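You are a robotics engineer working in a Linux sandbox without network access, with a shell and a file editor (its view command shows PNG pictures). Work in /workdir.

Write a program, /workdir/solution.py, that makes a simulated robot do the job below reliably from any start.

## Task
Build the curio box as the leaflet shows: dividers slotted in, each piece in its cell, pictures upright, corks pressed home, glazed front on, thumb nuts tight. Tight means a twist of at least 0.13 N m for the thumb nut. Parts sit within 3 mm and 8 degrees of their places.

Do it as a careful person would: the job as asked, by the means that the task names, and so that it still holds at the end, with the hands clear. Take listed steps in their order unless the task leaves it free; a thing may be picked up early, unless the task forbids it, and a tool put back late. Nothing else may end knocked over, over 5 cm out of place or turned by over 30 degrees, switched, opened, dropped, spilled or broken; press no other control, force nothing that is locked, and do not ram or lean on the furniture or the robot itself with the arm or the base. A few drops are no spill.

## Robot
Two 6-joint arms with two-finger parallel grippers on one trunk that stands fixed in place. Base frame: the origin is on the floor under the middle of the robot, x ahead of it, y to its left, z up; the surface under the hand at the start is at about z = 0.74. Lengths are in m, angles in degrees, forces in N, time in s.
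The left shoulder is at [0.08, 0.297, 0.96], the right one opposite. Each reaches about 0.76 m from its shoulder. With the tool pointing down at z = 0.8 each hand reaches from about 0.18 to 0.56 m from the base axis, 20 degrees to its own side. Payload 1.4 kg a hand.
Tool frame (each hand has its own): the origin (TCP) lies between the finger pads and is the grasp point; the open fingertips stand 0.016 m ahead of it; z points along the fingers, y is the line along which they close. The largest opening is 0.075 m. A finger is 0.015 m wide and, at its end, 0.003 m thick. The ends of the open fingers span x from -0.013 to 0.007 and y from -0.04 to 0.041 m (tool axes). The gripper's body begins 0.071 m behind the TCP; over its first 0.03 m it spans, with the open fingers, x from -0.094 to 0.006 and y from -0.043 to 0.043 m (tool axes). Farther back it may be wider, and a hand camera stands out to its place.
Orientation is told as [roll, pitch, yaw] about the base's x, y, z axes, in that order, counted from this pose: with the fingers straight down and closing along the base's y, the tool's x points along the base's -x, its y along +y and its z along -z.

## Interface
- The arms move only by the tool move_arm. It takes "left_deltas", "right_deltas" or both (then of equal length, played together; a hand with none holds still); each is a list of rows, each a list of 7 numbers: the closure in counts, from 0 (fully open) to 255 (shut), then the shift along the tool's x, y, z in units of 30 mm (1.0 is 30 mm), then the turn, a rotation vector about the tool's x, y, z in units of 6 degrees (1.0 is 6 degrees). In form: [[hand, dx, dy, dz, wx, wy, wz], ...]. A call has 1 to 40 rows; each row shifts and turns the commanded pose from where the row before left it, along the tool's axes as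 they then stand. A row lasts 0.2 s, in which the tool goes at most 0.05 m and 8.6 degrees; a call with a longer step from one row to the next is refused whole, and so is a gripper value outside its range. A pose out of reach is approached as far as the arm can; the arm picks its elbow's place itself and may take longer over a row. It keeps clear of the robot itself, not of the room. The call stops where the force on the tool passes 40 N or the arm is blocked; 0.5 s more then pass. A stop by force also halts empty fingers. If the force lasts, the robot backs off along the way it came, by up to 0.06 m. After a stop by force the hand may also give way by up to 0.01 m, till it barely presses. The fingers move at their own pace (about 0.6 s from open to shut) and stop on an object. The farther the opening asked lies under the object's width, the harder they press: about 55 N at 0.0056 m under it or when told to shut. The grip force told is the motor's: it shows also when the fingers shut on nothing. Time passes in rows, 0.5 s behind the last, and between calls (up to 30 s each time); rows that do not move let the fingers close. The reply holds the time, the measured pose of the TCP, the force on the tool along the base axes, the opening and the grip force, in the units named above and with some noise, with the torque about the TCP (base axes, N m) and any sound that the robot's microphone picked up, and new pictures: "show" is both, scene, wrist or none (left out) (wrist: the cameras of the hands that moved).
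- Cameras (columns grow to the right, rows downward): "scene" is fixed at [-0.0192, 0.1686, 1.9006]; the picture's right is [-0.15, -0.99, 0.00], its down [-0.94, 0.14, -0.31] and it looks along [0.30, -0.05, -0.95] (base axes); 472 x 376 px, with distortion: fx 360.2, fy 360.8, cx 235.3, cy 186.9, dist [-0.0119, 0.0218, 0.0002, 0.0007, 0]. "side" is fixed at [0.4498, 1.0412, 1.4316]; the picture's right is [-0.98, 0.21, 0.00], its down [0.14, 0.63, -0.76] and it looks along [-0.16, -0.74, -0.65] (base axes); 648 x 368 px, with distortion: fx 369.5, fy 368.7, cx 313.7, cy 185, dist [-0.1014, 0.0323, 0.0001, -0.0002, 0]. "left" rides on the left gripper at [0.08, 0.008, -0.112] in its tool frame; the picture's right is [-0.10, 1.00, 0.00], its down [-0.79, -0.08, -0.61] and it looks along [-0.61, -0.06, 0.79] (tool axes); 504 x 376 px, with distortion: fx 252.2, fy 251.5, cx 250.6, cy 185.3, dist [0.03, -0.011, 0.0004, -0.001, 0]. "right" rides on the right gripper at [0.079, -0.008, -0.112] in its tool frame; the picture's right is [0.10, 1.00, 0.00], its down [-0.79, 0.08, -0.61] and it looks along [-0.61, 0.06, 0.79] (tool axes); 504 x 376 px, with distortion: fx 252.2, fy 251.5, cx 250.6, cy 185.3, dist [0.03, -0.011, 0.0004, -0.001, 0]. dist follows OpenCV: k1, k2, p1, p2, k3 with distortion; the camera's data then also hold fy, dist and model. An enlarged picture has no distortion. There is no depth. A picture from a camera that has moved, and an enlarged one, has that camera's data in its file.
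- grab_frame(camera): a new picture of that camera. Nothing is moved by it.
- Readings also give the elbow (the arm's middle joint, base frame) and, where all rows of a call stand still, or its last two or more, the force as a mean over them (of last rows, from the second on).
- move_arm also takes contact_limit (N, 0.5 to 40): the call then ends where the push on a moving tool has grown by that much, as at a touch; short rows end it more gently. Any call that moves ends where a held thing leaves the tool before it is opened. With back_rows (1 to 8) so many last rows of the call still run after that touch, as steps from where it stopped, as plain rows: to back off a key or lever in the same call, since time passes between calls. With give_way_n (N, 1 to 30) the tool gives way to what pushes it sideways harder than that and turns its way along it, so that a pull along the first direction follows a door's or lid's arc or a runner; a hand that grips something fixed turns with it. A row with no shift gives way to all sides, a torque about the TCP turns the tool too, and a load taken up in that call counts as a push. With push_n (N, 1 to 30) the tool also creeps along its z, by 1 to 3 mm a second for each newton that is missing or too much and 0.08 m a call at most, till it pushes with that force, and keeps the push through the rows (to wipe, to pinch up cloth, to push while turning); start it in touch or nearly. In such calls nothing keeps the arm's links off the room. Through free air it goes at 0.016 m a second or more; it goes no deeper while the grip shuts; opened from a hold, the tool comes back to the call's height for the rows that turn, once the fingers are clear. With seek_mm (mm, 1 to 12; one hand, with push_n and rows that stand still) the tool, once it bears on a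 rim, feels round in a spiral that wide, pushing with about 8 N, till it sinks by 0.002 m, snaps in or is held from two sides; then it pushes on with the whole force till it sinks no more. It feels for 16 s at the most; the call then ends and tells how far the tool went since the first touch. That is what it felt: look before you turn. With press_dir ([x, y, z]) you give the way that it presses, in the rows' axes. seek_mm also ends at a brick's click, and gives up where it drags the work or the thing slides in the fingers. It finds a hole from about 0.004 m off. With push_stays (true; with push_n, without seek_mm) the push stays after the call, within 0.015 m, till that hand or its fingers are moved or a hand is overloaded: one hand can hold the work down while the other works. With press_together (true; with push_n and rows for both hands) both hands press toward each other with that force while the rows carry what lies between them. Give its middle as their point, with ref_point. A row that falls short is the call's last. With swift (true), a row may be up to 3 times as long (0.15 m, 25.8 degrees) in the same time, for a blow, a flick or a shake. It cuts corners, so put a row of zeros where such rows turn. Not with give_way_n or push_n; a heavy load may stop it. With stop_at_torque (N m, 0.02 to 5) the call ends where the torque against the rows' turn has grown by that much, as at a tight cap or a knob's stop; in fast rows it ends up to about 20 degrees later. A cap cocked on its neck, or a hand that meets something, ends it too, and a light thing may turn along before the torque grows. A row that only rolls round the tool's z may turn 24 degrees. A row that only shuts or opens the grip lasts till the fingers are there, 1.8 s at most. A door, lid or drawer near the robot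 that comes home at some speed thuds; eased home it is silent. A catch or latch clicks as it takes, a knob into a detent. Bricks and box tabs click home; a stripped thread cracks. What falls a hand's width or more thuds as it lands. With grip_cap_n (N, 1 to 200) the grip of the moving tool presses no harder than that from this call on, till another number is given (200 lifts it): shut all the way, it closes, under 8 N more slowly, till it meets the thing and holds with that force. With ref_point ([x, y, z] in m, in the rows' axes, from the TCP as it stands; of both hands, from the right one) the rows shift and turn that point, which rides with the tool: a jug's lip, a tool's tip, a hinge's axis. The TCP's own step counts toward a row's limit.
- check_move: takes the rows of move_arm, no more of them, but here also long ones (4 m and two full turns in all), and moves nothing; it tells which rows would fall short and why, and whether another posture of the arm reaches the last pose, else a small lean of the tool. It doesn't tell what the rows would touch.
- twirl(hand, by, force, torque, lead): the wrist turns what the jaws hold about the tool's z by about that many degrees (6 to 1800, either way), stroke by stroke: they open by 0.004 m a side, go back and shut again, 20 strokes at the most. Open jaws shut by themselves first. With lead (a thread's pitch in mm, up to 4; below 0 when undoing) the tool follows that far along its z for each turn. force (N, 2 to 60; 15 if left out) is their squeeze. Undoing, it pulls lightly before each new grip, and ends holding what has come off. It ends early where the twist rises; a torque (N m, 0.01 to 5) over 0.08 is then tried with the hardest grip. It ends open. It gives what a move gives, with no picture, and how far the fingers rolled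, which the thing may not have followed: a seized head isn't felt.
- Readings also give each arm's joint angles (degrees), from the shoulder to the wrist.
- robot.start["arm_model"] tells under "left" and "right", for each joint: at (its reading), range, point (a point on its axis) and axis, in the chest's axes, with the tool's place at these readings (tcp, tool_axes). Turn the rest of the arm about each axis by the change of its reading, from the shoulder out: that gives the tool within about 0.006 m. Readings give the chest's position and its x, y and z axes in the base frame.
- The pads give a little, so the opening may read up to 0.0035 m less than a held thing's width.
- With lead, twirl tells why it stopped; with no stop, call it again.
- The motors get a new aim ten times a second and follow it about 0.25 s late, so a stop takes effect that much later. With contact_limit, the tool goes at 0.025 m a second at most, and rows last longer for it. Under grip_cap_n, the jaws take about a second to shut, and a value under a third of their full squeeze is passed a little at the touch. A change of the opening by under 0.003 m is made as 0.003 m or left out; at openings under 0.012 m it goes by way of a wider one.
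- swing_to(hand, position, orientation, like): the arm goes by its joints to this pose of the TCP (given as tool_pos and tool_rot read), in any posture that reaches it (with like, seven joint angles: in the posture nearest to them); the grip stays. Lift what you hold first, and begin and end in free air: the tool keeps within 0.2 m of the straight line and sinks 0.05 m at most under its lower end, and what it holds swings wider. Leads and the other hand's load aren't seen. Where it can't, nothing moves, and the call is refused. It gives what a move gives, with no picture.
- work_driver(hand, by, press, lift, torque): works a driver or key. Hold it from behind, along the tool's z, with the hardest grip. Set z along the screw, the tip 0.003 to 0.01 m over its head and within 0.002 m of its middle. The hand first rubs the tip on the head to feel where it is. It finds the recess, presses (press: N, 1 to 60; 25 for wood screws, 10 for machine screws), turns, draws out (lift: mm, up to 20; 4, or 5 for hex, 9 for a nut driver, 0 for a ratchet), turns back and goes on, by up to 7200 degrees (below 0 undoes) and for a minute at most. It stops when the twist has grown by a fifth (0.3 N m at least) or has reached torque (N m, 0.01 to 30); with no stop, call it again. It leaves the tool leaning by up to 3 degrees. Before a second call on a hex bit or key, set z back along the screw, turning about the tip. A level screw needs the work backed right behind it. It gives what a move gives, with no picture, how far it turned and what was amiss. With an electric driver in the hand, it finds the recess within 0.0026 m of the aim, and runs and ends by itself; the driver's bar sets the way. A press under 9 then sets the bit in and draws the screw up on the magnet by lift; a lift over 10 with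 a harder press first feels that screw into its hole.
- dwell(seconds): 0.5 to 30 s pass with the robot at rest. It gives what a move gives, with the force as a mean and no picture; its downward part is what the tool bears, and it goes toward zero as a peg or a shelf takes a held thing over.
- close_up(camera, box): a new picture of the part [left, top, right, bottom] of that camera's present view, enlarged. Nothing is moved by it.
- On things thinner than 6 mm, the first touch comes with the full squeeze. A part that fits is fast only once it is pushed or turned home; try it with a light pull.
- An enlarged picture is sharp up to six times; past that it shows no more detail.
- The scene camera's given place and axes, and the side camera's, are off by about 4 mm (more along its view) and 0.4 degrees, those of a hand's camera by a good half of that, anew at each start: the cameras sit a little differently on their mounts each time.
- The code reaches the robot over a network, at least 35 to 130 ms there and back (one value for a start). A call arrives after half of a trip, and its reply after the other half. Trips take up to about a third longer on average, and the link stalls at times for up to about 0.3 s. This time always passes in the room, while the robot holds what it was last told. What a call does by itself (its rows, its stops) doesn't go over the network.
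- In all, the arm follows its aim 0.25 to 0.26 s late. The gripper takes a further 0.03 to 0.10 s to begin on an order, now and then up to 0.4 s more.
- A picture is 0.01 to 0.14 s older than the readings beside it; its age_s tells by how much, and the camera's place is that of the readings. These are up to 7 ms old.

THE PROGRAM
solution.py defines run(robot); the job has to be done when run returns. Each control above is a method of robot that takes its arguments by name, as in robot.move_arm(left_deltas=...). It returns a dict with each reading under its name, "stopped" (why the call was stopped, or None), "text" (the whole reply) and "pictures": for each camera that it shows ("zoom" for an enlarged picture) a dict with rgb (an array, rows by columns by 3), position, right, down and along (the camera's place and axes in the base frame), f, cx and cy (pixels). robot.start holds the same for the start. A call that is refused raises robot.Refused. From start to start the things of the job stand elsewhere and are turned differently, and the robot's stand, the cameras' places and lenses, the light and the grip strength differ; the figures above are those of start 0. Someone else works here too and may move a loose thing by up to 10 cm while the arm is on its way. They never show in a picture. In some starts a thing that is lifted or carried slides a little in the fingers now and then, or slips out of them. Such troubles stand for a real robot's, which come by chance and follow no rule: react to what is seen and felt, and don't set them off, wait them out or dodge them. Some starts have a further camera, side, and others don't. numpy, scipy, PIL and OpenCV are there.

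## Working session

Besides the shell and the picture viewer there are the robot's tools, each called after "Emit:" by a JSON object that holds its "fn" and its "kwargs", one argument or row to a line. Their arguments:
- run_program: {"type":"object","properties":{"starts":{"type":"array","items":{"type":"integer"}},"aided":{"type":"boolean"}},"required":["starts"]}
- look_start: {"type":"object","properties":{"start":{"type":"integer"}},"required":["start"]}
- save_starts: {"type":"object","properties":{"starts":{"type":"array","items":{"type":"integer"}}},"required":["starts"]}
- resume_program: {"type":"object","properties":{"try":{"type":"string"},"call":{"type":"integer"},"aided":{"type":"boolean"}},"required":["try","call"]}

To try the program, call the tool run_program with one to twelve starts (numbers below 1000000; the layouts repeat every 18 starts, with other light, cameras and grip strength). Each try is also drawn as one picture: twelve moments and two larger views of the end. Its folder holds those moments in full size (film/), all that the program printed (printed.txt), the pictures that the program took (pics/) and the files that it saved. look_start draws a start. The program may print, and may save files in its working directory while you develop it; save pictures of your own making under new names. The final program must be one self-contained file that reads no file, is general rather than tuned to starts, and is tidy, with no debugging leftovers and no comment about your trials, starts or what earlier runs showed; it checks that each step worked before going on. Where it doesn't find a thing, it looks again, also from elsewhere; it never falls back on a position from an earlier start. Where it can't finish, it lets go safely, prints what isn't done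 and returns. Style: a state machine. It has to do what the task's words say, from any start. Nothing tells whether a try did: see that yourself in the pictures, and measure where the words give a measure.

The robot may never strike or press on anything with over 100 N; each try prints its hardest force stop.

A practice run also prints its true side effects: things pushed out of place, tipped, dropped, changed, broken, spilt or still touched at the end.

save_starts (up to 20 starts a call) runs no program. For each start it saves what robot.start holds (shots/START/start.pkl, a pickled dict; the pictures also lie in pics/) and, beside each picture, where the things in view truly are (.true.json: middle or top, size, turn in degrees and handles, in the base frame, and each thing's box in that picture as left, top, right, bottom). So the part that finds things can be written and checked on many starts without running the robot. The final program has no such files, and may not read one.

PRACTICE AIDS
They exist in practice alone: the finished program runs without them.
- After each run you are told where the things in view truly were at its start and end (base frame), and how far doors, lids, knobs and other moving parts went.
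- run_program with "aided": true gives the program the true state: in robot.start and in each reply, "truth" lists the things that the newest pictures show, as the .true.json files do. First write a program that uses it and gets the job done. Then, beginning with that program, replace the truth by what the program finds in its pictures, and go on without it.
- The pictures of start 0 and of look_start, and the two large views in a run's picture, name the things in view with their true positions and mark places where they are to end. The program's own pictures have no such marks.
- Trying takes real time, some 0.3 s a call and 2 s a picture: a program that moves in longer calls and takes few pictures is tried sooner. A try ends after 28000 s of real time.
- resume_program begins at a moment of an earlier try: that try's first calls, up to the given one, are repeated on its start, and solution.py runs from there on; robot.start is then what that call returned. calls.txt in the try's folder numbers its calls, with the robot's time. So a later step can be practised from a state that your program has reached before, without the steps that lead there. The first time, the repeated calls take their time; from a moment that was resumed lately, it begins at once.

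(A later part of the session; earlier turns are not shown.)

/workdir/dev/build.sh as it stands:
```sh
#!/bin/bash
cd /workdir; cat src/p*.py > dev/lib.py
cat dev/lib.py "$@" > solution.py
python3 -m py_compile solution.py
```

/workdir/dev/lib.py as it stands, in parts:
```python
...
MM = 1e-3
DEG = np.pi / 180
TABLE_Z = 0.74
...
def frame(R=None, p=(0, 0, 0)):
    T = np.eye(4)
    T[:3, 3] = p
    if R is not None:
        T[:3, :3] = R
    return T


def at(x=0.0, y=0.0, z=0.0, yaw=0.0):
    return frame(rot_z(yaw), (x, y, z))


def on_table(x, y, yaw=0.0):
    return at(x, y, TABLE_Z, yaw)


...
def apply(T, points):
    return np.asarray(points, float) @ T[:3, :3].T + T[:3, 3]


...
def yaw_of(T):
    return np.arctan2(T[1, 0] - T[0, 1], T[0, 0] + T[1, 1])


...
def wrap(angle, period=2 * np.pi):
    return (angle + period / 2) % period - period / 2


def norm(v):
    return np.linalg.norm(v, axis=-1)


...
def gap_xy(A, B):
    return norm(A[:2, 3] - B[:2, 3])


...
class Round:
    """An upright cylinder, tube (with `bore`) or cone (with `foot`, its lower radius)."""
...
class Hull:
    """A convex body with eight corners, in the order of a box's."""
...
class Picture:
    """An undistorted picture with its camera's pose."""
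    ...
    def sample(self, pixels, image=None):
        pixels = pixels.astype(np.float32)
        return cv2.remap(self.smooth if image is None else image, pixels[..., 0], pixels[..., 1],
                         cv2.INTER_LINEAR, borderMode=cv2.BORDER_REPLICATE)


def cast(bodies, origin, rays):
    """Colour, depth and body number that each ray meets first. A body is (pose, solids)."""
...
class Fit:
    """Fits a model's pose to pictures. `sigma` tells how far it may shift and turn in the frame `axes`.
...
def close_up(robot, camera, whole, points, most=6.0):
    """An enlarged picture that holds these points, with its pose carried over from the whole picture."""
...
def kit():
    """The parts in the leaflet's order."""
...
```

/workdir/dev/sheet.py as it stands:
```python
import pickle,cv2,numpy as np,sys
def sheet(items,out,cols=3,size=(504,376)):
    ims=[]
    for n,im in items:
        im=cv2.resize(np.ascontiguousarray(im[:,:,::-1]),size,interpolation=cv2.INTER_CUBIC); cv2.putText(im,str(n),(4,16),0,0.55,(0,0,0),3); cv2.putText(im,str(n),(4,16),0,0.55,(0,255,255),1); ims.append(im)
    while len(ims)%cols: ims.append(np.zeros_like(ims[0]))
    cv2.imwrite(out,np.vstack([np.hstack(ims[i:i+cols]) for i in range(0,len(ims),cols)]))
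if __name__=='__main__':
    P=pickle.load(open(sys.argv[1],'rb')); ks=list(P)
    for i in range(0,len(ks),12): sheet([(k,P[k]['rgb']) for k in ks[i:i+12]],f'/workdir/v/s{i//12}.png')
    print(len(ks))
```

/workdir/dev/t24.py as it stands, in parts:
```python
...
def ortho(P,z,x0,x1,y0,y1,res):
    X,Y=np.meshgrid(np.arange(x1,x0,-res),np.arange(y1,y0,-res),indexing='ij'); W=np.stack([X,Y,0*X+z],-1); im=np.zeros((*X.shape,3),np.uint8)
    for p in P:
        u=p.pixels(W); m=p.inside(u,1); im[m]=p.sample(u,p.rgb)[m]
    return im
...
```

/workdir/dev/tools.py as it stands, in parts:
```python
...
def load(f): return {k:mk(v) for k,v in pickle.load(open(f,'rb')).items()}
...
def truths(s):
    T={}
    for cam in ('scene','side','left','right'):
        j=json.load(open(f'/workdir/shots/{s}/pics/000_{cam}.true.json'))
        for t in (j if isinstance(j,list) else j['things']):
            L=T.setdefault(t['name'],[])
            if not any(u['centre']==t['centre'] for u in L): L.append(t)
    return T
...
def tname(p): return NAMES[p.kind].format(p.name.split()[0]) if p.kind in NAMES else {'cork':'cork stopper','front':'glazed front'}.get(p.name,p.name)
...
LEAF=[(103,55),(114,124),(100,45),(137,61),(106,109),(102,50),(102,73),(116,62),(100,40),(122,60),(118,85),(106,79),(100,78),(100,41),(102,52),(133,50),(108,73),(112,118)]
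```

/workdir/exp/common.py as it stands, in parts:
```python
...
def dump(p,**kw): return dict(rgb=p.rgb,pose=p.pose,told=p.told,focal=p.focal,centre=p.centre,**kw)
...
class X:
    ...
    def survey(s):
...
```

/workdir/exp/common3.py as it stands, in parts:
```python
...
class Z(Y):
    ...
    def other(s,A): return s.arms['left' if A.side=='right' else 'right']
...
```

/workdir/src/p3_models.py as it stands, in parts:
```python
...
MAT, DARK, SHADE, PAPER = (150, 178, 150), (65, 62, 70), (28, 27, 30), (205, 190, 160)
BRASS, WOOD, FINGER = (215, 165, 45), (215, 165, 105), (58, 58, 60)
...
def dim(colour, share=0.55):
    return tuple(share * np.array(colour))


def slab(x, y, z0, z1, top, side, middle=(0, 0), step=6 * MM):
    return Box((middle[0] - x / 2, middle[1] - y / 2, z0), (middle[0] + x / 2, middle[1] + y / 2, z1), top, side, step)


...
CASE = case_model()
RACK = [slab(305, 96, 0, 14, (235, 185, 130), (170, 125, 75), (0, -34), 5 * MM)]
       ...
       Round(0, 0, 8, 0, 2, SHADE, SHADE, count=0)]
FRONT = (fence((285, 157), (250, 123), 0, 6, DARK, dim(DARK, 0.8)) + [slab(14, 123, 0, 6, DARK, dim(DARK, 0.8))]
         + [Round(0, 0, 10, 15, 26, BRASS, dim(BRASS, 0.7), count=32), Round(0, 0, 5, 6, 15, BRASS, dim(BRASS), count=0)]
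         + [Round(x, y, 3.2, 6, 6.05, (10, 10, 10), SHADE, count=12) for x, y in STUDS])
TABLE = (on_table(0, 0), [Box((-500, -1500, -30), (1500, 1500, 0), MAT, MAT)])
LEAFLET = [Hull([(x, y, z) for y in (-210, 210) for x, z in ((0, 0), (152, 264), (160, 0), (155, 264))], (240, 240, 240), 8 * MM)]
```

Emit:
{"fn": "run_program", "kwargs": {
  "starts": [9,12,13,14,15,16,17],
  "aided": true
}}

```text
start 9: the program ran to its end; ended at 34 s after 41 calls; force stops 0; side effects: none; picture: runs/032_start9/film.png
truly, at the start (base frame, m): black curio case middle [0.481, 0.041, 0.769], turned -93.0 degrees; long divider middle [0.67, -0.317, 0.762], turned -82.0 degrees; short divider middle [0.626, -0.243, 0.762], turned -82.0 degrees; short divider middle [0.647, -0.401, 0.762], turned -82.0 degrees; short divider middle [0.603, -0.326, 0.762], turned -82.0 degrees; red pigment jar middle [0.435, -0.22, 0.751], turned 112.0 degrees; blue pigment jar middle [0.375, -0.282, 0.751], turned -143.0 degrees; green pigment jar middle [0.38, -0.457, 0.751], turned 46.0 degrees; red cotton reel middle [0.319, -0.386, 0.755], turned 46.0 degrees; black cotton reel middle [0.516, -0.352, 0.755], turned -49.0 degrees; fish picture block middle [0.356, -0.158, 0.753], turned -43.0 degrees; bee picture block middle [0.382, -0.372, 0.753], turned -117.0 degrees; watch picture block middle [0.353, -0.075, 0.753], turned 0.0 degrees; glazed front middle [0.44, 0.357, 0.753], turned -94.0 degrees; cork stopper middle [0.484, -0.188, 0.748], turned 72.0 degrees; cork stopper middle [0.354, 0.002, 0.748], turned -158.0 degrees
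truly, at the end (base frame, m): black curio case middle [0.481, 0.041, 0.769], turned -93.0 degrees; long divider middle [0.67, -0.317, 0.762], turned -82.0 degrees; short divider middle [0.626, -0.243, 0.762], turned -82.0 degrees; short divider middle [0.647, -0.401, 0.762], turned -82.0 degrees; short divider middle [0.603, -0.326, 0.762], turned -82.0 degrees; red pigment jar middle [0.435, -0.22, 0.751], turned 112.0 degrees; blue pigment jar middle [0.375, -0.282, 0.751], turned -143.0 degrees; green pigment jar middle [0.38, -0.457, 0.751], turned 46.0 degrees; red cotton reel middle [0.319, -0.386, 0.755], turned 46.0 degrees; black cotton reel middle [0.516, -0.352, 0.755], turned -49.0 degrees; fish picture block middle [0.356, -0.158, 0.753], turned -43.0 degrees; bee picture block middle [0.382, -0.372, 0.753], turned -117.0 degrees; watch picture block middle [0.353, -0.075, 0.753], turned 0.0 degrees; glazed front middle [0.44, 0.357, 0.753], turned -94.0 degrees; cork stopper middle [0.484, -0.188, 0.748], turned 72.0 degrees; cork stopper middle [0.354, 0.002, 0.748], turned -158.0 degrees

start 12: the program ran to its end; ended at 38 s after 40 calls; force stops 0; side effects: none; picture: runs/032_start12/film.png
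truly, at the start (base frame, m): black curio case middle [0.482, 0.132, 0.769], turned -93.0 degrees; long divider middle [0.66, -0.22, 0.762], turned -88.0 degrees; short divider middle [0.624, -0.141, 0.762], turned -88.0 degrees; short divider middle [0.629, -0.301, 0.762], turned -88.0 degrees; short divider middle [0.592, -0.222, 0.762], turned -88.0 degrees; red pigment jar middle [0.416, -0.267, 0.751], turned 21.0 degrees; blue pigment jar middle [0.342, 0.013, 0.751], turned 167.0 degrees; green pigment jar middle [0.401, -0.188, 0.751], turned -118.0 degrees; red cotton reel middle [0.445, -0.322, 0.755], turned -151.0 degrees; black cotton reel middle [0.528, -0.104, 0.755], turned 174.0 degrees; fish picture block middle [0.353, -0.093, 0.753], turned -146.0 degrees; bee picture block middle [0.755, -0.199, 0.753], turned -73.0 degrees; watch picture block middle [0.417, -0.386, 0.753], turned 102.0 degrees; glazed front middle [0.423, 0.454, 0.753], turned -88.0 degrees; cork stopper middle [0.355, 0.109, 0.748], turned -152.0 degrees; cork stopper middle [0.351, -0.216, 0.748], turned -36.0 degrees
truly, at the end (base frame, m): black curio case middle [0.482, 0.132, 0.769], turned -93.0 degrees; long divider middle [0.66, -0.22, 0.762], turned -88.0 degrees; short divider middle [0.624, -0.141, 0.762], turned -88.0 degrees; short divider middle [0.629, -0.301, 0.762], turned -88.0 degrees; short divider middle [0.592, -0.222, 0.762], turned -88.0 degrees; red pigment jar middle [0.416, -0.267, 0.751], turned 21.0 degrees; blue pigment jar middle [0.342, 0.013, 0.751], turned 167.0 degrees; green pigment jar middle [0.401, -0.188, 0.751], turned -118.0 degrees; red cotton reel middle [0.445, -0.322, 0.755], turned -151.0 degrees; black cotton reel middle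 [0.528, -0.104, 0.755], turned 174.0 degrees; fish picture block middle [0.353, -0.093, 0.753], turned -146.0 degrees; bee picture block middle [0.755, -0.199, 0.753], turned -73.0 degrees; watch picture block middle [0.417, -0.386, 0.753], turned 102.0 degrees; glazed front middle [0.423, 0.454, 0.753], turned -88.0 degrees; cork stopper middle [0.355, 0.109, 0.748], turned -152.0 degrees; cork stopper middle [0.351, -0.216, 0.748], turned -36.0 degrees

start 13: the program ran to its end; ended at 37 s after 40 calls; force stops 0; side effects: none; picture: runs/032_start13/film.png
truly, at the start (base frame, m): black curio case middle [0.356, 0.094, 0.769], turned 89.0 degrees; long divider middle [0.469, -0.264, 0.762], turned -91.0 degrees; short divider middle [0.437, -0.183, 0.762], turned -91.0 degrees; short divider middle [0.433, -0.343, 0.762], turned -91.0 degrees; short divider middle [0.401, -0.262, 0.762], turned -91.0 degrees; red pigment jar middle [0.227, -0.252, 0.751], turned -71.0 degrees; blue pigment jar middle [0.193, 0.077, 0.751], turned 59.0 degrees; green pigment jar middle [0.195, -0.312, 0.751], turned -144.0 degrees; red cotton reel middle [0.296, -0.207, 0.755], turned -125.0 degrees; black cotton reel middle [0.539, -0.253, 0.755], turned -1.0 degrees; fish picture block middle [0.326, -0.109, 0.753], turned 56.0 degrees; bee picture block middle [0.278, -0.329, 0.753], turned -49.0 degrees; watch picture block middle [0.579, -0.169, 0.753], turned 68.0 degrees; glazed front middle [0.267, 0.403, 0.753], turned -93.0 degrees; cork stopper middle [0.233, -0.049, 0.748], turned -78.0 degrees; cork stopper middle [0.224, -0.097, 0.748], turned 15.0 degrees
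truly, at the end (base frame, m): black curio case middle [0.356, 0.094, 0.769], turned 89.0 degrees; long divider middle [0.469, -0.264, 0.762], turned -91.0 degrees; short divider middle [0.437, -0.183, 0.762], turned -91.0 degrees; short divider middle [0.433, -0.343, 0.762], turned -91.0 degrees; short divider middle [0.401, -0.262, 0.762], turned -91.0 degrees; red pigment jar middle [0.227, -0.252, 0.751], turned -71.0 degrees; blue pigment jar middle [0.193, 0.077, 0.751], turned 59.0 degrees; green pigment jar middle [0.195, -0.312, 0.751], turned -144.0 degrees; red cotton reel middle [0.296, -0.207, 0.755], turned -125.0 degrees; black cotton reel middle [0.539, -0.253, 0.755], turned -1.0 degrees; fish picture block middle [0.326, -0.109, 0.753], turned 56.0 degrees; bee picture block middle [0.278, -0.329, 0.753], turned -49.0 degrees; watch picture block middle [0.579, -0.169, 0.753], turned 68.0 degrees; glazed front middle [0.267, 0.403, 0.753], turned -93.0 degrees; cork stopper middle [0.233, -0.049, 0.748], turned -78.0 degrees; cork stopper middle [0.224, -0.097, 0.748], turned 15.0 degrees

start 14: the program ran to its end; ended at 32 s after 33 calls; force stops 0; side effects: none; picture: runs/032_start14/film.png
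truly, at the start (base frame, m): black curio case middle [0.436, 0.075, 0.769], turned 99.0 degrees; long divider middle [0.598, -0.294, 0.762], turned -91.0 degrees; short divider middle [0.566, -0.213, 0.762], turned -91.0 degrees; short divider middle [0.563, -0.373, 0.762], turned -91.0 degrees; short divider middle [0.53, -0.293, 0.762], turned -91.0 degrees; red pigment jar middle [0.398, -0.16, 0.751], turned -144.0 degrees; blue pigment jar middle [0.302, 0.078, 0.751], turned -151.0 degrees; green pigment jar middle [0.386, -0.416, 0.751], turned -27.0 degrees; red cotton reel middle [0.419, -0.216, 0.755], turned -43.0 degrees; black cotton reel middle [0.295, -0.32, 0.755], turned 39.0 degrees; fish picture block middle [0.371, -0.299, 0.753], turned 15.0 degrees; bee picture block middle [0.291, -0.221, 0.753], turned -157.0 degrees; watch picture block middle [0.427, -0.29, 0.753], turned -83.0 degrees; glazed front middle [0.395, 0.434, 0.753], turned -88.0 degrees; cork stopper middle [0.355, -0.215, 0.748], turned 101.0 degrees; cork stopper middle [0.298, -0.014, 0.748], turned -52.0 degrees
truly, at the end (base frame, m): black curio case middle [0.436, 0.075, 0.769], turned 99.0 degrees; long divider middle [0.598, -0.294, 0.762], turned -91.0 degrees; short divider middle [0.566, -0.213, 0.762], turned -91.0 degrees; short divider middle [0.563, -0.373, 0.762], turned -91.0 degrees; short divider middle [0.53, -0.293, 0.762], turned -91.0 degrees; red pigment jar middle [0.398, -0.16, 0.751], turned -144.0 degrees; blue pigment jar middle [0.302, 0.078, 0.751], turned -151.0 degrees; green pigment jar middle [0.386, -0.416, 0.751], turned -27.0 degrees; red cotton reel middle [0.419, -0.216, 0.755], turned -43.0 degrees; black cotton reel middle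 [0.295, -0.32, 0.755], turned 39.0 degrees; fish picture block middle [0.371, -0.299, 0.753], turned 15.0 degrees; bee picture block middle [0.291, -0.221, 0.753], turned -157.0 degrees; watch picture block middle [0.427, -0.29, 0.753], turned -83.0 degrees; glazed front middle [0.395, 0.434, 0.753], turned -88.0 degrees; cork stopper middle [0.355, -0.215, 0.748], turned 101.0 degrees; cork stopper middle [0.298, -0.014, 0.748], turned -52.0 degrees

start 15: the program ran to its end; ended at 35 s after 37 calls; force stops 0; side effects: none; picture: runs/032_start15/film.png
truly, at the start (base frame, m): black curio case middle [0.416, 0.082, 0.769], turned -99.0 degrees; long divider middle [0.59, -0.3, 0.762], turned -87.0 degrees; short divider middle [0.553, -0.222, 0.762], turned -87.0 degrees; short divider middle [0.56, -0.382, 0.762], turned -87.0 degrees; short divider middle [0.523, -0.303, 0.762], turned -87.0 degrees; red pigment jar middle [0.354, -0.27, 0.751], turned 24.0 degrees; blue pigment jar middle [0.651, -0.148, 0.751], turned 75.0 degrees; green pigment jar middle [0.43, -0.442, 0.751], turned -25.0 degrees; red cotton reel middle [0.293, -0.328, 0.755], turned -157.0 degrees; black cotton reel middle [0.444, -0.285, 0.755], turned -115.0 degrees; fish picture block middle [0.427, -0.179, 0.753], turned 80.0 degrees; bee picture block middle [0.668, -0.218, 0.753], turned 126.0 degrees; watch picture block middle [0.367, -0.181, 0.753], turned 177.0 degrees; glazed front middle [0.348, 0.433, 0.753], turned -91.0 degrees; cork stopper middle [0.283, 0.049, 0.748], turned 145.0 degrees; cork stopper middle [0.286, -0.45, 0.748], turned -180.0 degrees
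truly, at the end (base frame, m): black curio case middle [0.416, 0.082, 0.769], turned -99.0 degrees; long divider middle [0.59, -0.3, 0.762], turned -87.0 degrees; short divider middle [0.553, -0.222, 0.762], turned -87.0 degrees; short divider middle [0.56, -0.382, 0.762], turned -87.0 degrees; short divider middle [0.523, -0.303, 0.762], turned -87.0 degrees; red pigment jar middle [0.354, -0.27, 0.751], turned 24.0 degrees; blue pigment jar middle [0.651, -0.148, 0.751], turned 75.0 degrees; green pigment jar middle [0.43, -0.442, 0.751], turned -25.0 degrees; red cotton reel middle [0.293, -0.328, 0.755], turned -157.0 degrees; black cotton reel middle [0.444, -0.285, 0.755], turned -115.0 degrees; fish picture block middle [0.427, -0.179, 0.753], turned 80.0 degrees; bee picture block middle [0.668, -0.218, 0.753], turned 126.0 degrees; watch picture block middle [0.367, -0.181, 0.753], turned 177.0 degrees; glazed front middle [0.348, 0.433, 0.753], turned -91.0 degrees; cork stopper middle [0.283, 0.049, 0.748], turned 145.0 degrees; cork stopper middle [0.286, -0.45, 0.748], turned -180.0 degrees

start 16: the program ran to its end; ended at 33 s after 37 calls; force stops 0; side effects: none; picture: runs/032_start16/film.png
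truly, at the start (base frame, m): black curio case middle [0.485, 0.021, 0.769], turned -84.0 degrees; long divider middle [0.642, -0.321, 0.762], turned -89.0 degrees; short divider middle [0.607, -0.242, 0.762], turned -89.0 degrees; short divider middle [0.609, -0.402, 0.762], turned -89.0 degrees; short divider middle [0.574, -0.322, 0.762], turned -89.0 degrees; red pigment jar middle [0.501, -0.167, 0.751], turned -129.0 degrees; blue pigment jar middle [0.753, -0.404, 0.751], turned 83.0 degrees; green pigment jar middle [0.437, -0.294, 0.751], turned -27.0 degrees; red cotton reel middle [0.418, -0.225, 0.755], turned -122.0 degrees; black cotton reel middle [0.389, -0.337, 0.755], turned -178.0 degrees; fish picture block middle [0.365, -0.052, 0.753], turned 10.0 degrees; bee picture block middle [0.751, -0.232, 0.753], turned -161.0 degrees; watch picture block middle [0.414, -0.399, 0.753], turned -118.0 degrees; glazed front middle [0.44, 0.349, 0.753], turned -86.0 degrees; cork stopper middle [0.362, 0.105, 0.748], turned 36.0 degrees; cork stopper middle [0.37, -0.108, 0.748], turned 19.0 degrees
truly, at the end (base frame, m): black curio case middle [0.485, 0.021, 0.769], turned -84.0 degrees; long divider middle [0.642, -0.321, 0.762], turned -89.0 degrees; short divider middle [0.607, -0.242, 0.762], turned -89.0 degrees; short divider middle [0.609, -0.402, 0.762], turned -89.0 degrees; short divider middle [0.574, -0.322, 0.762], turned -89.0 degrees; red pigment jar middle [0.501, -0.167, 0.751], turned -129.0 degrees; blue pigment jar middle [0.753, -0.404, 0.751], turned 83.0 degrees; green pigment jar middle [0.437, -0.294, 0.751], turned -27.0 degrees; red cotton reel middle [0.418, -0.225, 0.755], turned -122.0 degrees; black cotton reel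 middle [0.389, -0.337, 0.755], turned -178.0 degrees; fish picture block middle [0.365, -0.052, 0.753], turned 10.0 degrees; bee picture block middle [0.751, -0.232, 0.753], turned -161.0 degrees; watch picture block middle [0.414, -0.399, 0.753], turned -118.0 degrees; glazed front middle [0.44, 0.349, 0.753], turned -86.0 degrees; cork stopper middle [0.362, 0.105, 0.748], turned 36.0 degrees; cork stopper middle [0.37, -0.108, 0.748], turned 19.0 degrees

start 17: the program ran to its end; ended at 33 s after 33 calls; force stops 0; side effects: none; picture: runs/032_start17/film.png
truly, at the start (base frame, m): black curio case middle [0.48, 0.125, 0.769], turned -89.0 degrees; long divider middle [0.651, -0.195, 0.762], turned -90.0 degrees; short divider middle [0.617, -0.115, 0.762], turned -90.0 degrees; short divider middle [0.617, -0.275, 0.762], turned -90.0 degrees; short divider middle [0.583, -0.195, 0.762], turned -90.0 degrees; red pigment jar middle [0.371, -0.031, 0.751], turned 69.0 degrees; blue pigment jar middle [0.366, -0.106, 0.751], turned -175.0 degrees; green pigment jar middle [0.365, 0.03, 0.751], turned 134.0 degrees; red cotton reel middle [0.4, -0.214, 0.755], turned -140.0 degrees; black cotton reel middle [0.48, -0.343, 0.755], turned 164.0 degrees; fish picture block middle [0.716, -0.329, 0.753], turned -158.0 degrees; bee picture block middle [0.454, -0.275, 0.753], turned -103.0 degrees; watch picture block middle [0.755, -0.119, 0.753], turned 147.0 degrees; glazed front middle [0.417, 0.466, 0.753], turned -86.0 degrees; cork stopper middle [0.351, 0.091, 0.748], turned 147.0 degrees; cork stopper middle [0.338, -0.239, 0.748], turned -5.0 degrees
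truly, at the end (base frame, m): black curio case middle [0.48, 0.125, 0.769], turned -89.0 degrees; long divider middle [0.651, -0.195, 0.762], turned -90.0 degrees; short divider middle [0.617, -0.115, 0.762], turned -90.0 degrees; short divider middle [0.617, -0.275, 0.762], turned -90.0 degrees; short divider middle [0.583, -0.195, 0.762], turned -90.0 degrees; red pigment jar middle [0.371, -0.031, 0.751], turned 69.0 degrees; blue pigment jar middle [0.366, -0.106, 0.751], turned -175.0 degrees; green pigment jar middle [0.365, 0.03, 0.751], turned 134.0 degrees; red cotton reel middle [0.4, -0.214, 0.755], turned -140.0 degrees; black cotton reel middle [0.48, -0.343, 0.755], turned 164.0 degrees; fish picture block middle [0.716, -0.329, 0.753], turned -158.0 degrees; bee picture block middle [0.454, -0.275, 0.753], turned -103.0 degrees; watch picture block middle [0.755, -0.119, 0.753], turned 147.0 degrees; glazed front middle [0.417, 0.466, 0.753], turned -86.0 degrees; cork stopper middle [0.351, 0.091, 0.748], turned 147.0 degrees; cork stopper middle [0.338, -0.239, 0.748], turned -5.0 degrees
```

```bash
cd /workdir/dev; cat t24.py; ls ../runs/*/survey.pkl | tr '\n' ' '
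```

```text
from tools import *
def ortho(P,z,x0,x1,y0,y1,res):
    X,Y=np.meshgrid(np.arange(x1,x0,-res),np.arange(y1,y0,-res),indexing='ij'); W=np.stack([X,Y,0*X+z],-1); im=np.zeros((*X.shape,3),np.uint8)
    for p in P:
        u=p.pixels(W); m=p.inside(u,1); im[m]=p.sample(u,p.rgb)[m]
    return im
if __name__=='__main__':
    P=load(sys.argv[1]); im=ortho(list(P.values()),.745,.1,.85,-.55,.75,.001); cv2.imwrite('/workdir/v/s0.png',im[:,:,::-1])
../runs/007_start5/survey.pkl ../runs/009_start11/survey.pkl ../runs/009_start13/survey.pkl ../runs/010_start11/survey.pkl ../runs/011_start10/survey.pkl ../runs/012_start4/survey.pkl ../runs/013_start4/survey.pkl ../runs/018_start11/survey.pkl ../runs/031_start0/survey.pkl ../runs/031_start1/survey.pkl ../runs/031_start2/survey.pkl ../runs/031_start3/survey.pkl ../runs/031_start4/survey.pkl ../runs/031_start5/survey.pkl ../runs/031_start6/survey.pkl ../runs/031_start7/survey.pkl ../runs/031_start8/survey.pkl ../runs/032_start12/survey.pkl ../runs/032_start13/survey.pkl ../runs/032_start14/survey.pkl ../runs/032_start15/survey.pkl ../runs/032_start16/survey.pkl ../runs/032_start17/survey.pkl ../runs/032_start9/survey.pkl 
```

```bash
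cd /workdir/dev; cat >> tools.py <<'EOF'
def survey_dir(st): return {10:'/workdir/runs/011_start10',11:'/workdir/runs/018_start11'}.get(st) or glob.glob(f'/workdir/runs/03[12]_start{st}')[0]
EOF
cat > t35.py <<'EOF'
from t24 import *
ims=[]
for st in map(int,sys.argv[1:]):
    P=load(survey_dir(st)+'/survey.pkl'); ims.append((st,ortho(list(P.values()),.745,.1,.9,-.65,.85,.002)))
sheet(ims,'/workdir/v/a.png',cols=2,size=(750,400))
EOF
python3 t35.py 0 4 5 7 13 16
```

```text
(no output)
```

View /workdir/v/a.png

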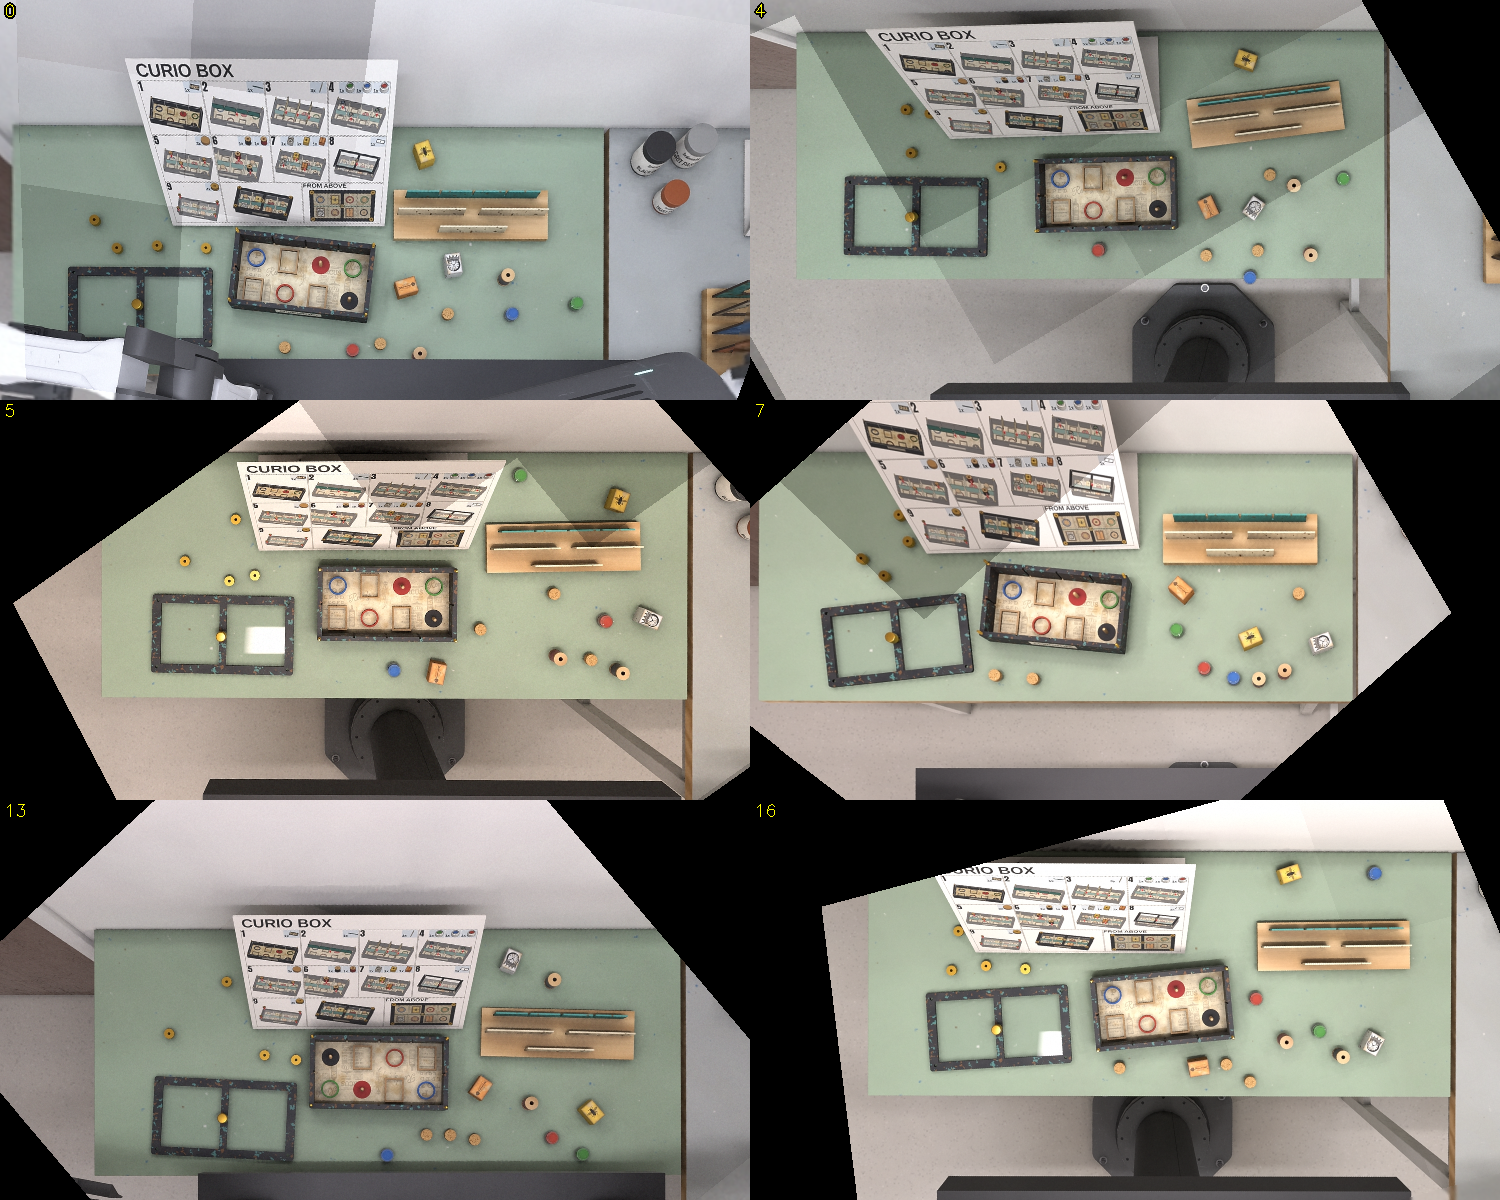

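```bash
cd /workdir; python3 - <<'EOF'
s=open('src/p3_models.py').read()
a=s.index("NUT = ["); b=s.index("FRONT = (")
s=s[:a]+'''NUT = [Round(0, 0, 9.9, 4, 13, BRASS, dim(BRASS, 0.6), count=48), Round(0, 0, 2.75, 13, 13.02, (60, 35, 10), SHADE),
       Round(0, 0, 6.3, 0, 4, SHADE, SHADE, count=0)]
'''+s[b:]
s=s[:s.index("LEAFLET = [")]+'''LEAFLET = [Hull([(x, y, z) for y in (-210, 210) for x, z in ((0, 0), (152, 264), (160, 0), (155, 264))],
                (215, 215, 215), 8 * MM)]
'''
open('src/p3_models.py','w').write(s)
EOF
cat > src/p7_survey.py <<'EOF'


# ---------------------------------------------------------------------------------------------
# Finding things on the mat

BENCH = np.array([[0.12, -0.66], [0.88, 0.84]])


def tint(colour, mat=MAT):
    """How a colour differs from the mat's: two shares of hue and a lesser one of brightness."""
    r, g, b = np.moveaxis(np.log((colour + 25.0) / (np.asarray(mat) + 25.0)), -1, 0)
    return np.stack([r - g, b - g, 0.4 * (r + g + b) / 3], -1).astype(np.float32)


class Overview:
    """The tints that one camera sees over a part of the table, as a map in the plane of the small parts."""
    CELL, LEVEL = 1.5 * MM, TABLE_Z + 12 * MM

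    def __init__(self, pictures, area, hiding=()):
        self.pictures, self.eye = pictures, pictures[0].pose[:3, 3]
        x, y = np.meshgrid(*(np.arange(low, high, self.CELL) for low, high in area.T), indexing="ij")
        self.points = np.dstack([x, y, 0 * x + self.LEVEL])
        whole = pictures[0].sample(pictures[0].pixels(self.points))
        self.seen, colour = pictures[0].inside(pictures[0].pixels(self.points)), whole.copy()
        for tile in pictures[1:]:
            pixels = tile.pixels(self.points)
            inside = tile.inside(pixels, 1) & self.seen
            if inside.sum() > 100:
                values = tile.sample(pixels)[inside]
                colour[inside] = values * np.median((whole[inside] + 1) / (values + 1), axis=0)
        self.hide(hiding)
        green = self.seen & (colour[..., 1] > 1.04 * colour[..., [0, 2]].max(-1)) & (colour[..., 1] > 70)
        mat = np.median(colour[green], axis=0) if green.sum() > 200 else np.array(MAT, float)
        tints = tint(colour * MAT / mat)
        plain = (self.seen & (norm(tints[..., :2]) < 0.07) & (abs(tints[..., 2]) < 0.2)).astype(np.float32)
        sums = cv2.blur(np.dstack([tints * plain[..., None], plain]), (75, 75))
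        self.tints = tints - sums[..., :3] / (sums[..., 3:] + 0.03)
        self.bare = self.seen & (norm(self.tints * [1, 1, 0.4]) < 0.08)
        patches = cv2.findNonZero(cv2.erode(self.bare.astype(np.uint8), np.ones((13, 13))))
        self.mat = np.zeros(x.shape, np.uint8)
        if patches is not None:
            cv2.fillConvexPoly(self.mat, cv2.convexHull(patches), 1)
        self.mat = cv2.dilate(self.mat, np.ones((13, 13))) > 0

    def hide(self, bodies):
        """Leaves out what these bodies cover."""
        covered = np.zeros(self.seen.shape, np.uint8)
        for corners in (apply(pose, solid.corners()) for pose, solids in bodies for solid in solids):
            reach = (self.LEVEL - self.eye[2]) / np.minimum(corners[:, 2:] - self.eye[2], -5 * MM)
            cells = self.cell(self.eye + (corners - self.eye) * reach)
            cv2.fillConvexPoly(covered, cv2.convexHull(cells[:, ::-1].astype(np.int32)), 1)
        self.seen = self.seen & (cv2.dilate(covered, np.ones((5, 5))) == 0)

    def cell(self, points):
        return np.round((points[..., :2] - self.points[0, 0, :2]) / self.CELL).astype(int)

    def render(self, pose, solids, half, step=1):
        offsets = np.arange(-half, half + 1) * step * self.CELL
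        x, y = np.meshgrid(pose[0, 3] + offsets, pose[1, 3] + offsets, indexing="ij")
        colour = cast([TABLE, (pose, solids)], self.eye, np.c_[x.ravel(), y.ravel(), 0 * x.ravel() + self.LEVEL] - self.eye)[0]
        return np.nan_to_num(tint(colour)).reshape(*x.shape, 3)

    def match(self, pose, solids, reach, step=1):
        """Slides the model up to `reach`. Gives how much of the map it explains at best, what share of
        its own looks are there, and the pose."""
        half = int((max(norm(solid.corners()[:, :2]).max() for solid in solids) + 22 * MM) / self.CELL / step)
        model, middle, wide = self.render(pose, solids, half, step), self.cell(pose[:3, 3]), half + int(reach / self.CELL / step)
        rows, columns = (middle[k] + np.arange(-wide, wide + 1) * step for k in range(2))
        i, j = np.ix_(np.clip(rows, 0, self.seen.shape[0] - 1), np.clip(columns, 0, self.seen.shape[1] - 1))
        known = self.seen[i, j] & self.mat[i, j] & (i == rows[:, None]) & (j == columns)
        power = (model**2).sum(-1)
        gain = (2 * cv2.matchTemplate(self.tints[i, j] * known[..., None], model, cv2.TM_CCORR)
                - cv2.matchTemplate(0.3 + 0.7 * known.astype(np.float32), power, cv2.TM_CCORR))
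        best = np.unravel_index(gain.argmax(), gain.shape)
        place = self.points[0, 0, :2] + (middle + (np.array(best) - wide + half) * step) * self.CELL
        return gain.max() * step**2, gain.max() / (power.sum() + 1e-6), frame(pose[:3, :3], (*place, pose[2, 3]))

    def find_large(self, solids, turns, near=None, reach=0.8):
        """The pose of a large thing, or None."""
        near = self.points.mean((0, 1)) if near is None else near
        pose = max((self.match(on_table(*near[:2], yaw), solids, reach, 4) for yaw in turns), key=lambda m: m[0])[2]
        turns = [flip + a * DEG for flip in (0, np.pi)[:1 + (np.ptp(turns) > 2)] for a in range(-6, 7, 2)]
        _, share, pose = max((self.match(pose @ at(yaw=yaw), solids, 0.04, 2) for yaw in turns), key=lambda m: m[0])
        fit = Fit(self.pictures[1:] or self.pictures, pose, solids, [TABLE], [0.01, 0.01, 1e-4, 1e-4, 1e-4, 0.03])
        self.debug = share, fit.score
        return fit.pose if share > 0.25 else None

    def find_small(self, kinds):
        """Sightings (share, name, pose) of the small parts whose models `kinds` gives by name."""
        foreign = cv2.GaussianBlur(np.minimum(norm(self.tints) / 0.2, 1) * (self.seen & self.mat), (0, 0), 4)
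        peaks = np.argwhere((foreign > 0.5) & (foreign == cv2.dilate(foreign, np.ones((11, 11)))))
        options = []
        for i, j in peaks:
            for name, solids in kinds.items():
                turns = np.arange(12) * 15 * DEG if "block" in name else [0.0]
                options.append((*max((self.match(on_table(*self.points[i, j, :2], yaw), solids, 12 * MM) for yaw in turns),
                                     key=lambda m: m[0]), name))
        sightings = []
        for gain, share, pose, name in sorted(options, key=lambda option: -option[0]):
            if share > 0.3 and all(gap_xy(pose, other[2]) > (26 if "block" in name + other[1] else 18) * MM for other in sightings):
                sightings.append((share, name, pose))
        return sorted(sightings, key=lambda sighting: -sighting[0])


def scan(robot, camera, area, fix=np.eye(4)):
    """A fixed camera's picture, followed by close-ups that cover the area at about a pixel a millimetre."""
    whole = Picture(robot.grab_frame(camera=camera)["pictures"][camera])
    whole.pose = fix @ whole.told
    x, y = np.meshgrid(*(np.arange(low, high, 0.02) for low, high in area.T))
    points = np.c_[x.ravel(), y.ravel(), 0 * x.ravel() + TABLE_Z]
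    pixels = whole.pixels(points)
    pixels = pixels[whole.inside(pixels)]
    size = whole.size / np.clip(norm(points.mean(0) - whole.pose[:3, 3]) / whole.focal[0] / MM, 1, 6)
    pictures = [whole]
    if len(pixels):
        low, span = pixels.min(0), np.ptp(pixels, axis=0)
        counts = np.maximum(np.ceil(span / (0.92 * size)), 1)
        for index in np.unique(np.minimum((pixels - low) // ((span + 1) / counts), counts - 1), axis=0):
            corner = np.clip(low + (index + 0.5) * span / counts - size / 2, 0, whole.size - size)
            tile = Picture(robot.close_up(camera=camera, box=[int(v) for v in (*corner, *(corner + size))])["pictures"]["zoom"])
            tile.pose = fix @ tile.told
            pictures.append(tile)
    return pictures
EOF
dev/build.sh; cd dev; cat > t36.py <<'EOF'
from tools import *
KINDS={p.name:p.solids for p in kit() if p.kind not in('divider','front')}
FULL=RACK+[slab(258,3,5,40,(70,170,170),(30,110,110))]+[slab(130,3,5,40,(250,240,210),(150,135,105),m) for m in ((-80,-34),(80,-34),(0,-68))]
def err(T,t): return np.r_[(T[:2,3]-t['centre'][:2])/MM,wrap(yaw_of(T)-t['yaw']*DEG)/DEG]
out={}
for st in (map(int,sys.argv[1:]) if sys.argv[1:] else range(18)):
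    P=list(load(survey_dir(st)+'/survey.pkl').values()); T=truths(st); t0=time.process_time(); O=Overview(P,BENCH); s=f'{st} '; R={}
    for name,S,turns in (('leaf',LEAFLET,[0.]),('black curio case',CASE,np.arange(0,180,10)*DEG),('long divider',FULL,np.arange(0,180,10)*DEG),('glazed front',FRONT,np.arange(0,180,10)*DEG)):
        X=R[name]=O.find_large(S,turns); s+=f'| {O.debug[0]:.2f} {O.debug[1]:.2f} '
        if X is None: continue
        O.hide([(X,S)]); c=T['black curio case'][0]['centre']
        s+=str(err(X,T[name][0] if name in T else dict(centre=np.add(c[:2],np.array(LEAF[st])*MM),yaw=0)).round().astype(int))
    F=O.find_small(KINDS); out[st]=(R,F); bad=[]
    for p in kit():
        for t in T.get(tname(p),[]) if p.name in KINDS else ():
            f=[f for f in F if norm(err(f[2],t)[:2])<18]
            if not f or f[0][1]!=p.name: bad.append((p.name,f[0][1] if f else None))
    print(s,len(F),set(bad),'nuts',sum(f[1]=='thumb nut' for f in F),'low',[(round(float(f[0]),2),f[1]) for f in F[-2:]],round(time.process_time()-t0,1))
pickle.dump(out,open('det.pkl','wb'))
EOF
python3 t36.py
```

```text
0 | -0.05 0.64 | 0.17 0.83 | -0.30 0.06 | 0.23 0.74  29 {('red jar', 'cork'), ('black reel', None), ('red reel', None), ('watch block', None), ('blue jar', None), ('green jar', None), ('fish block', 'cork')} nuts 4 low [(0.33, 'watch block'), (0.32, 'bee block')] 33.1
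1 | 0.01 0.74 | 0.17 0.56 | -0.07 0.61 | 0.30 0.82 [  9  -3 179] 26 {('red jar', 'cork'), ('black reel', None), ('watch block', None), ('bee block', 'cork'), ('green jar', None), ('fish block', 'cork')} nuts 4 low [(0.31, 'watch block'), (0.31, 'blue jar')] 16.8
2 | -0.12 0.83 | 0.22 0.66 | -0.30 0.12 | 0.36 0.68 [  0   2 179] 29 {('red jar', 'cork'), ('red reel', 'black reel'), ('watch block', None), ('blue jar', None), ('green jar', None)} nuts 4 low [(0.32, 'watch block'), (0.31, 'watch block')] 62.3
3 | 0.08 0.41 | 0.16 0.83 | 0.10 0.76 | 0.21 0.87  41 {('red jar', 'cork'), ('black reel', None), ('red reel', 'black reel'), ('watch block', None), ('bee block', 'cork'), ('blue jar', None), ('green jar', None)} nuts 0 low [(0.31, 'watch block'), (0.31, 'cork')] 19.6
4 | 0.15 0.51 | 0.18 0.84 | -0.04 0.31 | 0.30 0.86 [ -10   -2 -180] 42 {('red jar', 'cork'), ('black reel', None), ('red reel', None), ('watch block', None), ('bee block', 'cork'), ('blue jar', None), ('green jar', None), ('fish block', 'cork')} nuts 3 low [(0.31, 'watch block'), (0.3, 'cork')] 17.6
5 | 0.09 0.64 | 0.17 0.81 | -0.07 0.74 | 0.14 0.85  28 {('red jar', 'cork'), ('black reel', None), ('red reel', 'black reel'), ('watch block', None), ('blue jar', None), ('green jar', None), ('fish block', 'cork')} nuts 1 low [(0.31, 'thumb nut'), (0.3, 'watch block')] 19.1
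6 | -0.06 0.61 | 0.15 0.96 | -0.30 0.04 | 0.15 0.59  32 {('red jar', 'cork'), ('black reel', None), ('red reel', 'black reel'), ('watch block', None), ('bee block', 'cork'), ('blue jar', None), ('green jar', None)} nuts 5 low [(0.3, 'thumb nut'), (0.3, 'cork')] 35.3
7 | -0.05 0.56 | 0.11 0.84 | -0.30 0.07 | 0.29 0.72 [   0   17 -180] 26 {('red jar', 'cork'), ('black reel', None), ('red reel', None), ('watch block', None), ('bee block', 'cork'), ('blue jar', None), ('green jar', None), ('fish block', 'cork')} nuts 2 low [(0.31, 'watch block'), (0.3, 'thumb nut')] 36.7
8 | -0.30 0.05 | -0.30 0.00 | -0.30 0.00 | -0.30 0.02  0 {('black reel', None), ('red reel', None), ('watch block', None), ('cork', None), ('blue jar', None), ('fish block', None), ('red jar', None), ('bee block', None), ('green jar', None)} nuts 0 low [] 2.9
9 | -0.04 0.53 | 0.18 0.90 | -0.14 0.17 | 0.27 0.85 [  0   4 180] 34 {('red jar', 'cork'), ('black reel', None), ('red reel', 'black reel'), ('watch block', None), ('bee block', 'cork'), ('green jar', None), ('fish block', 'cork')} nuts 1 low [(0.3, 'thumb nut'), (0.3, 'watch block')] 15.7
10 | 0.05 0.55 | 0.15 0.67 | -0.16 0.13 | 0.19 0.84  40 {('black reel', None), ('red reel', None), ('watch block', None), ('cork', None), ('blue jar', None), ('fish block', None), ('red jar', None), ('bee block', None), ('green jar', None)} nuts 4 low [(0.31, 'thumb nut'), (0.31, 'cork')] 29.7
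11 | 0.16 0.62 | 0.22 0.86 | 0.06 0.76 | 0.26 0.89 [ -2   2 180] 39 {('red jar', 'cork'), ('black reel', None), ('red reel', 'black reel'), ('watch block', None), ('bee block', 'cork'), ('blue jar', None), ('green jar', None), ('fish block', 'cork')} nuts 3 low [(0.32, 'cork'), (0.32, 'thumb nut')] 17.0
12 | 0.13 0.81 | 0.17 0.78 | -0.06 0.24 | 0.18 0.82  29 {('red jar', 'cork'), ('black reel', None), ('red reel', 'black reel'), ('watch block', None), ('blue jar', None), ('green jar', None), ('fish block', 'cork')} nuts 2 low [(0.31, 'cork'), (0.3, 'bee block')] 19.1
13 | 0.16 0.74 | 0.15 0.75 | -0.04 0.21 | 0.26 0.77 [  -3    0 -180] 44 {('red jar', 'cork'), ('black reel', None), ('red reel', 'black reel'), ('watch block', None), ('bee block', 'cork'), ('blue jar', None), ('green jar', None), ('fish block', 'cork')} nuts 3 low [(0.31, 'cork'), (0.31, 'thumb nut')] 18.4
14 | 0.19 0.55 | 0.21 0.87 | 0.02 0.81 | 0.32 0.77 [  -8   -8 -180] 38 {('red jar', 'cork'), ('black reel', None), ('red reel', None), ('watch block', None), ('bee block', 'cork'), ('blue jar', None), ('green jar', None), ('fish block', 'cork')} nuts 4 low [(0.32, 'thumb nut'), (0.3, 'cork')] 14.4
15 | -0.05 0.48 | 0.15 0.86 | -0.19 0.16 | 0.26 0.91 [  1 -15 180] 31 {('black reel', None), ('red reel', None), ('watch block', None), ('fish block', 'black reel'), ('bee block', 'cork'), ('cork', None), ('blue jar', None), ('red jar', None), ('green jar', None)} nuts 4 low [(0.31, 'cork'), (0.31, 'watch block')] 24.4
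16 | -0.05 0.81 | 0.05 0.76 | -0.10 0.78 | 0.17 0.88  16 {('red jar', 'cork'), ('black reel', None), ('red reel', None), ('watch block', None), ('bee block', 'cork'), ('blue jar', None), ('green jar', None), ('fish block', 'cork')} nuts 0 low [(0.31, 'watch block'), (0.31, 'cork')] 16.6
17 | 0.08 0.52 | 0.17 0.83 | -0.00 0.82 | 0.33 0.91 [ 10  -2 180] 30 {('red jar', 'cork'), ('black reel', None), ('red reel', 'black reel'), ('watch block', None), ('bee block', 'cork'), ('green jar', None), ('fish block', 'cork')} nuts 0 low [(0.3, 'watch block'), (0.3, 'black reel')] 15.2
```

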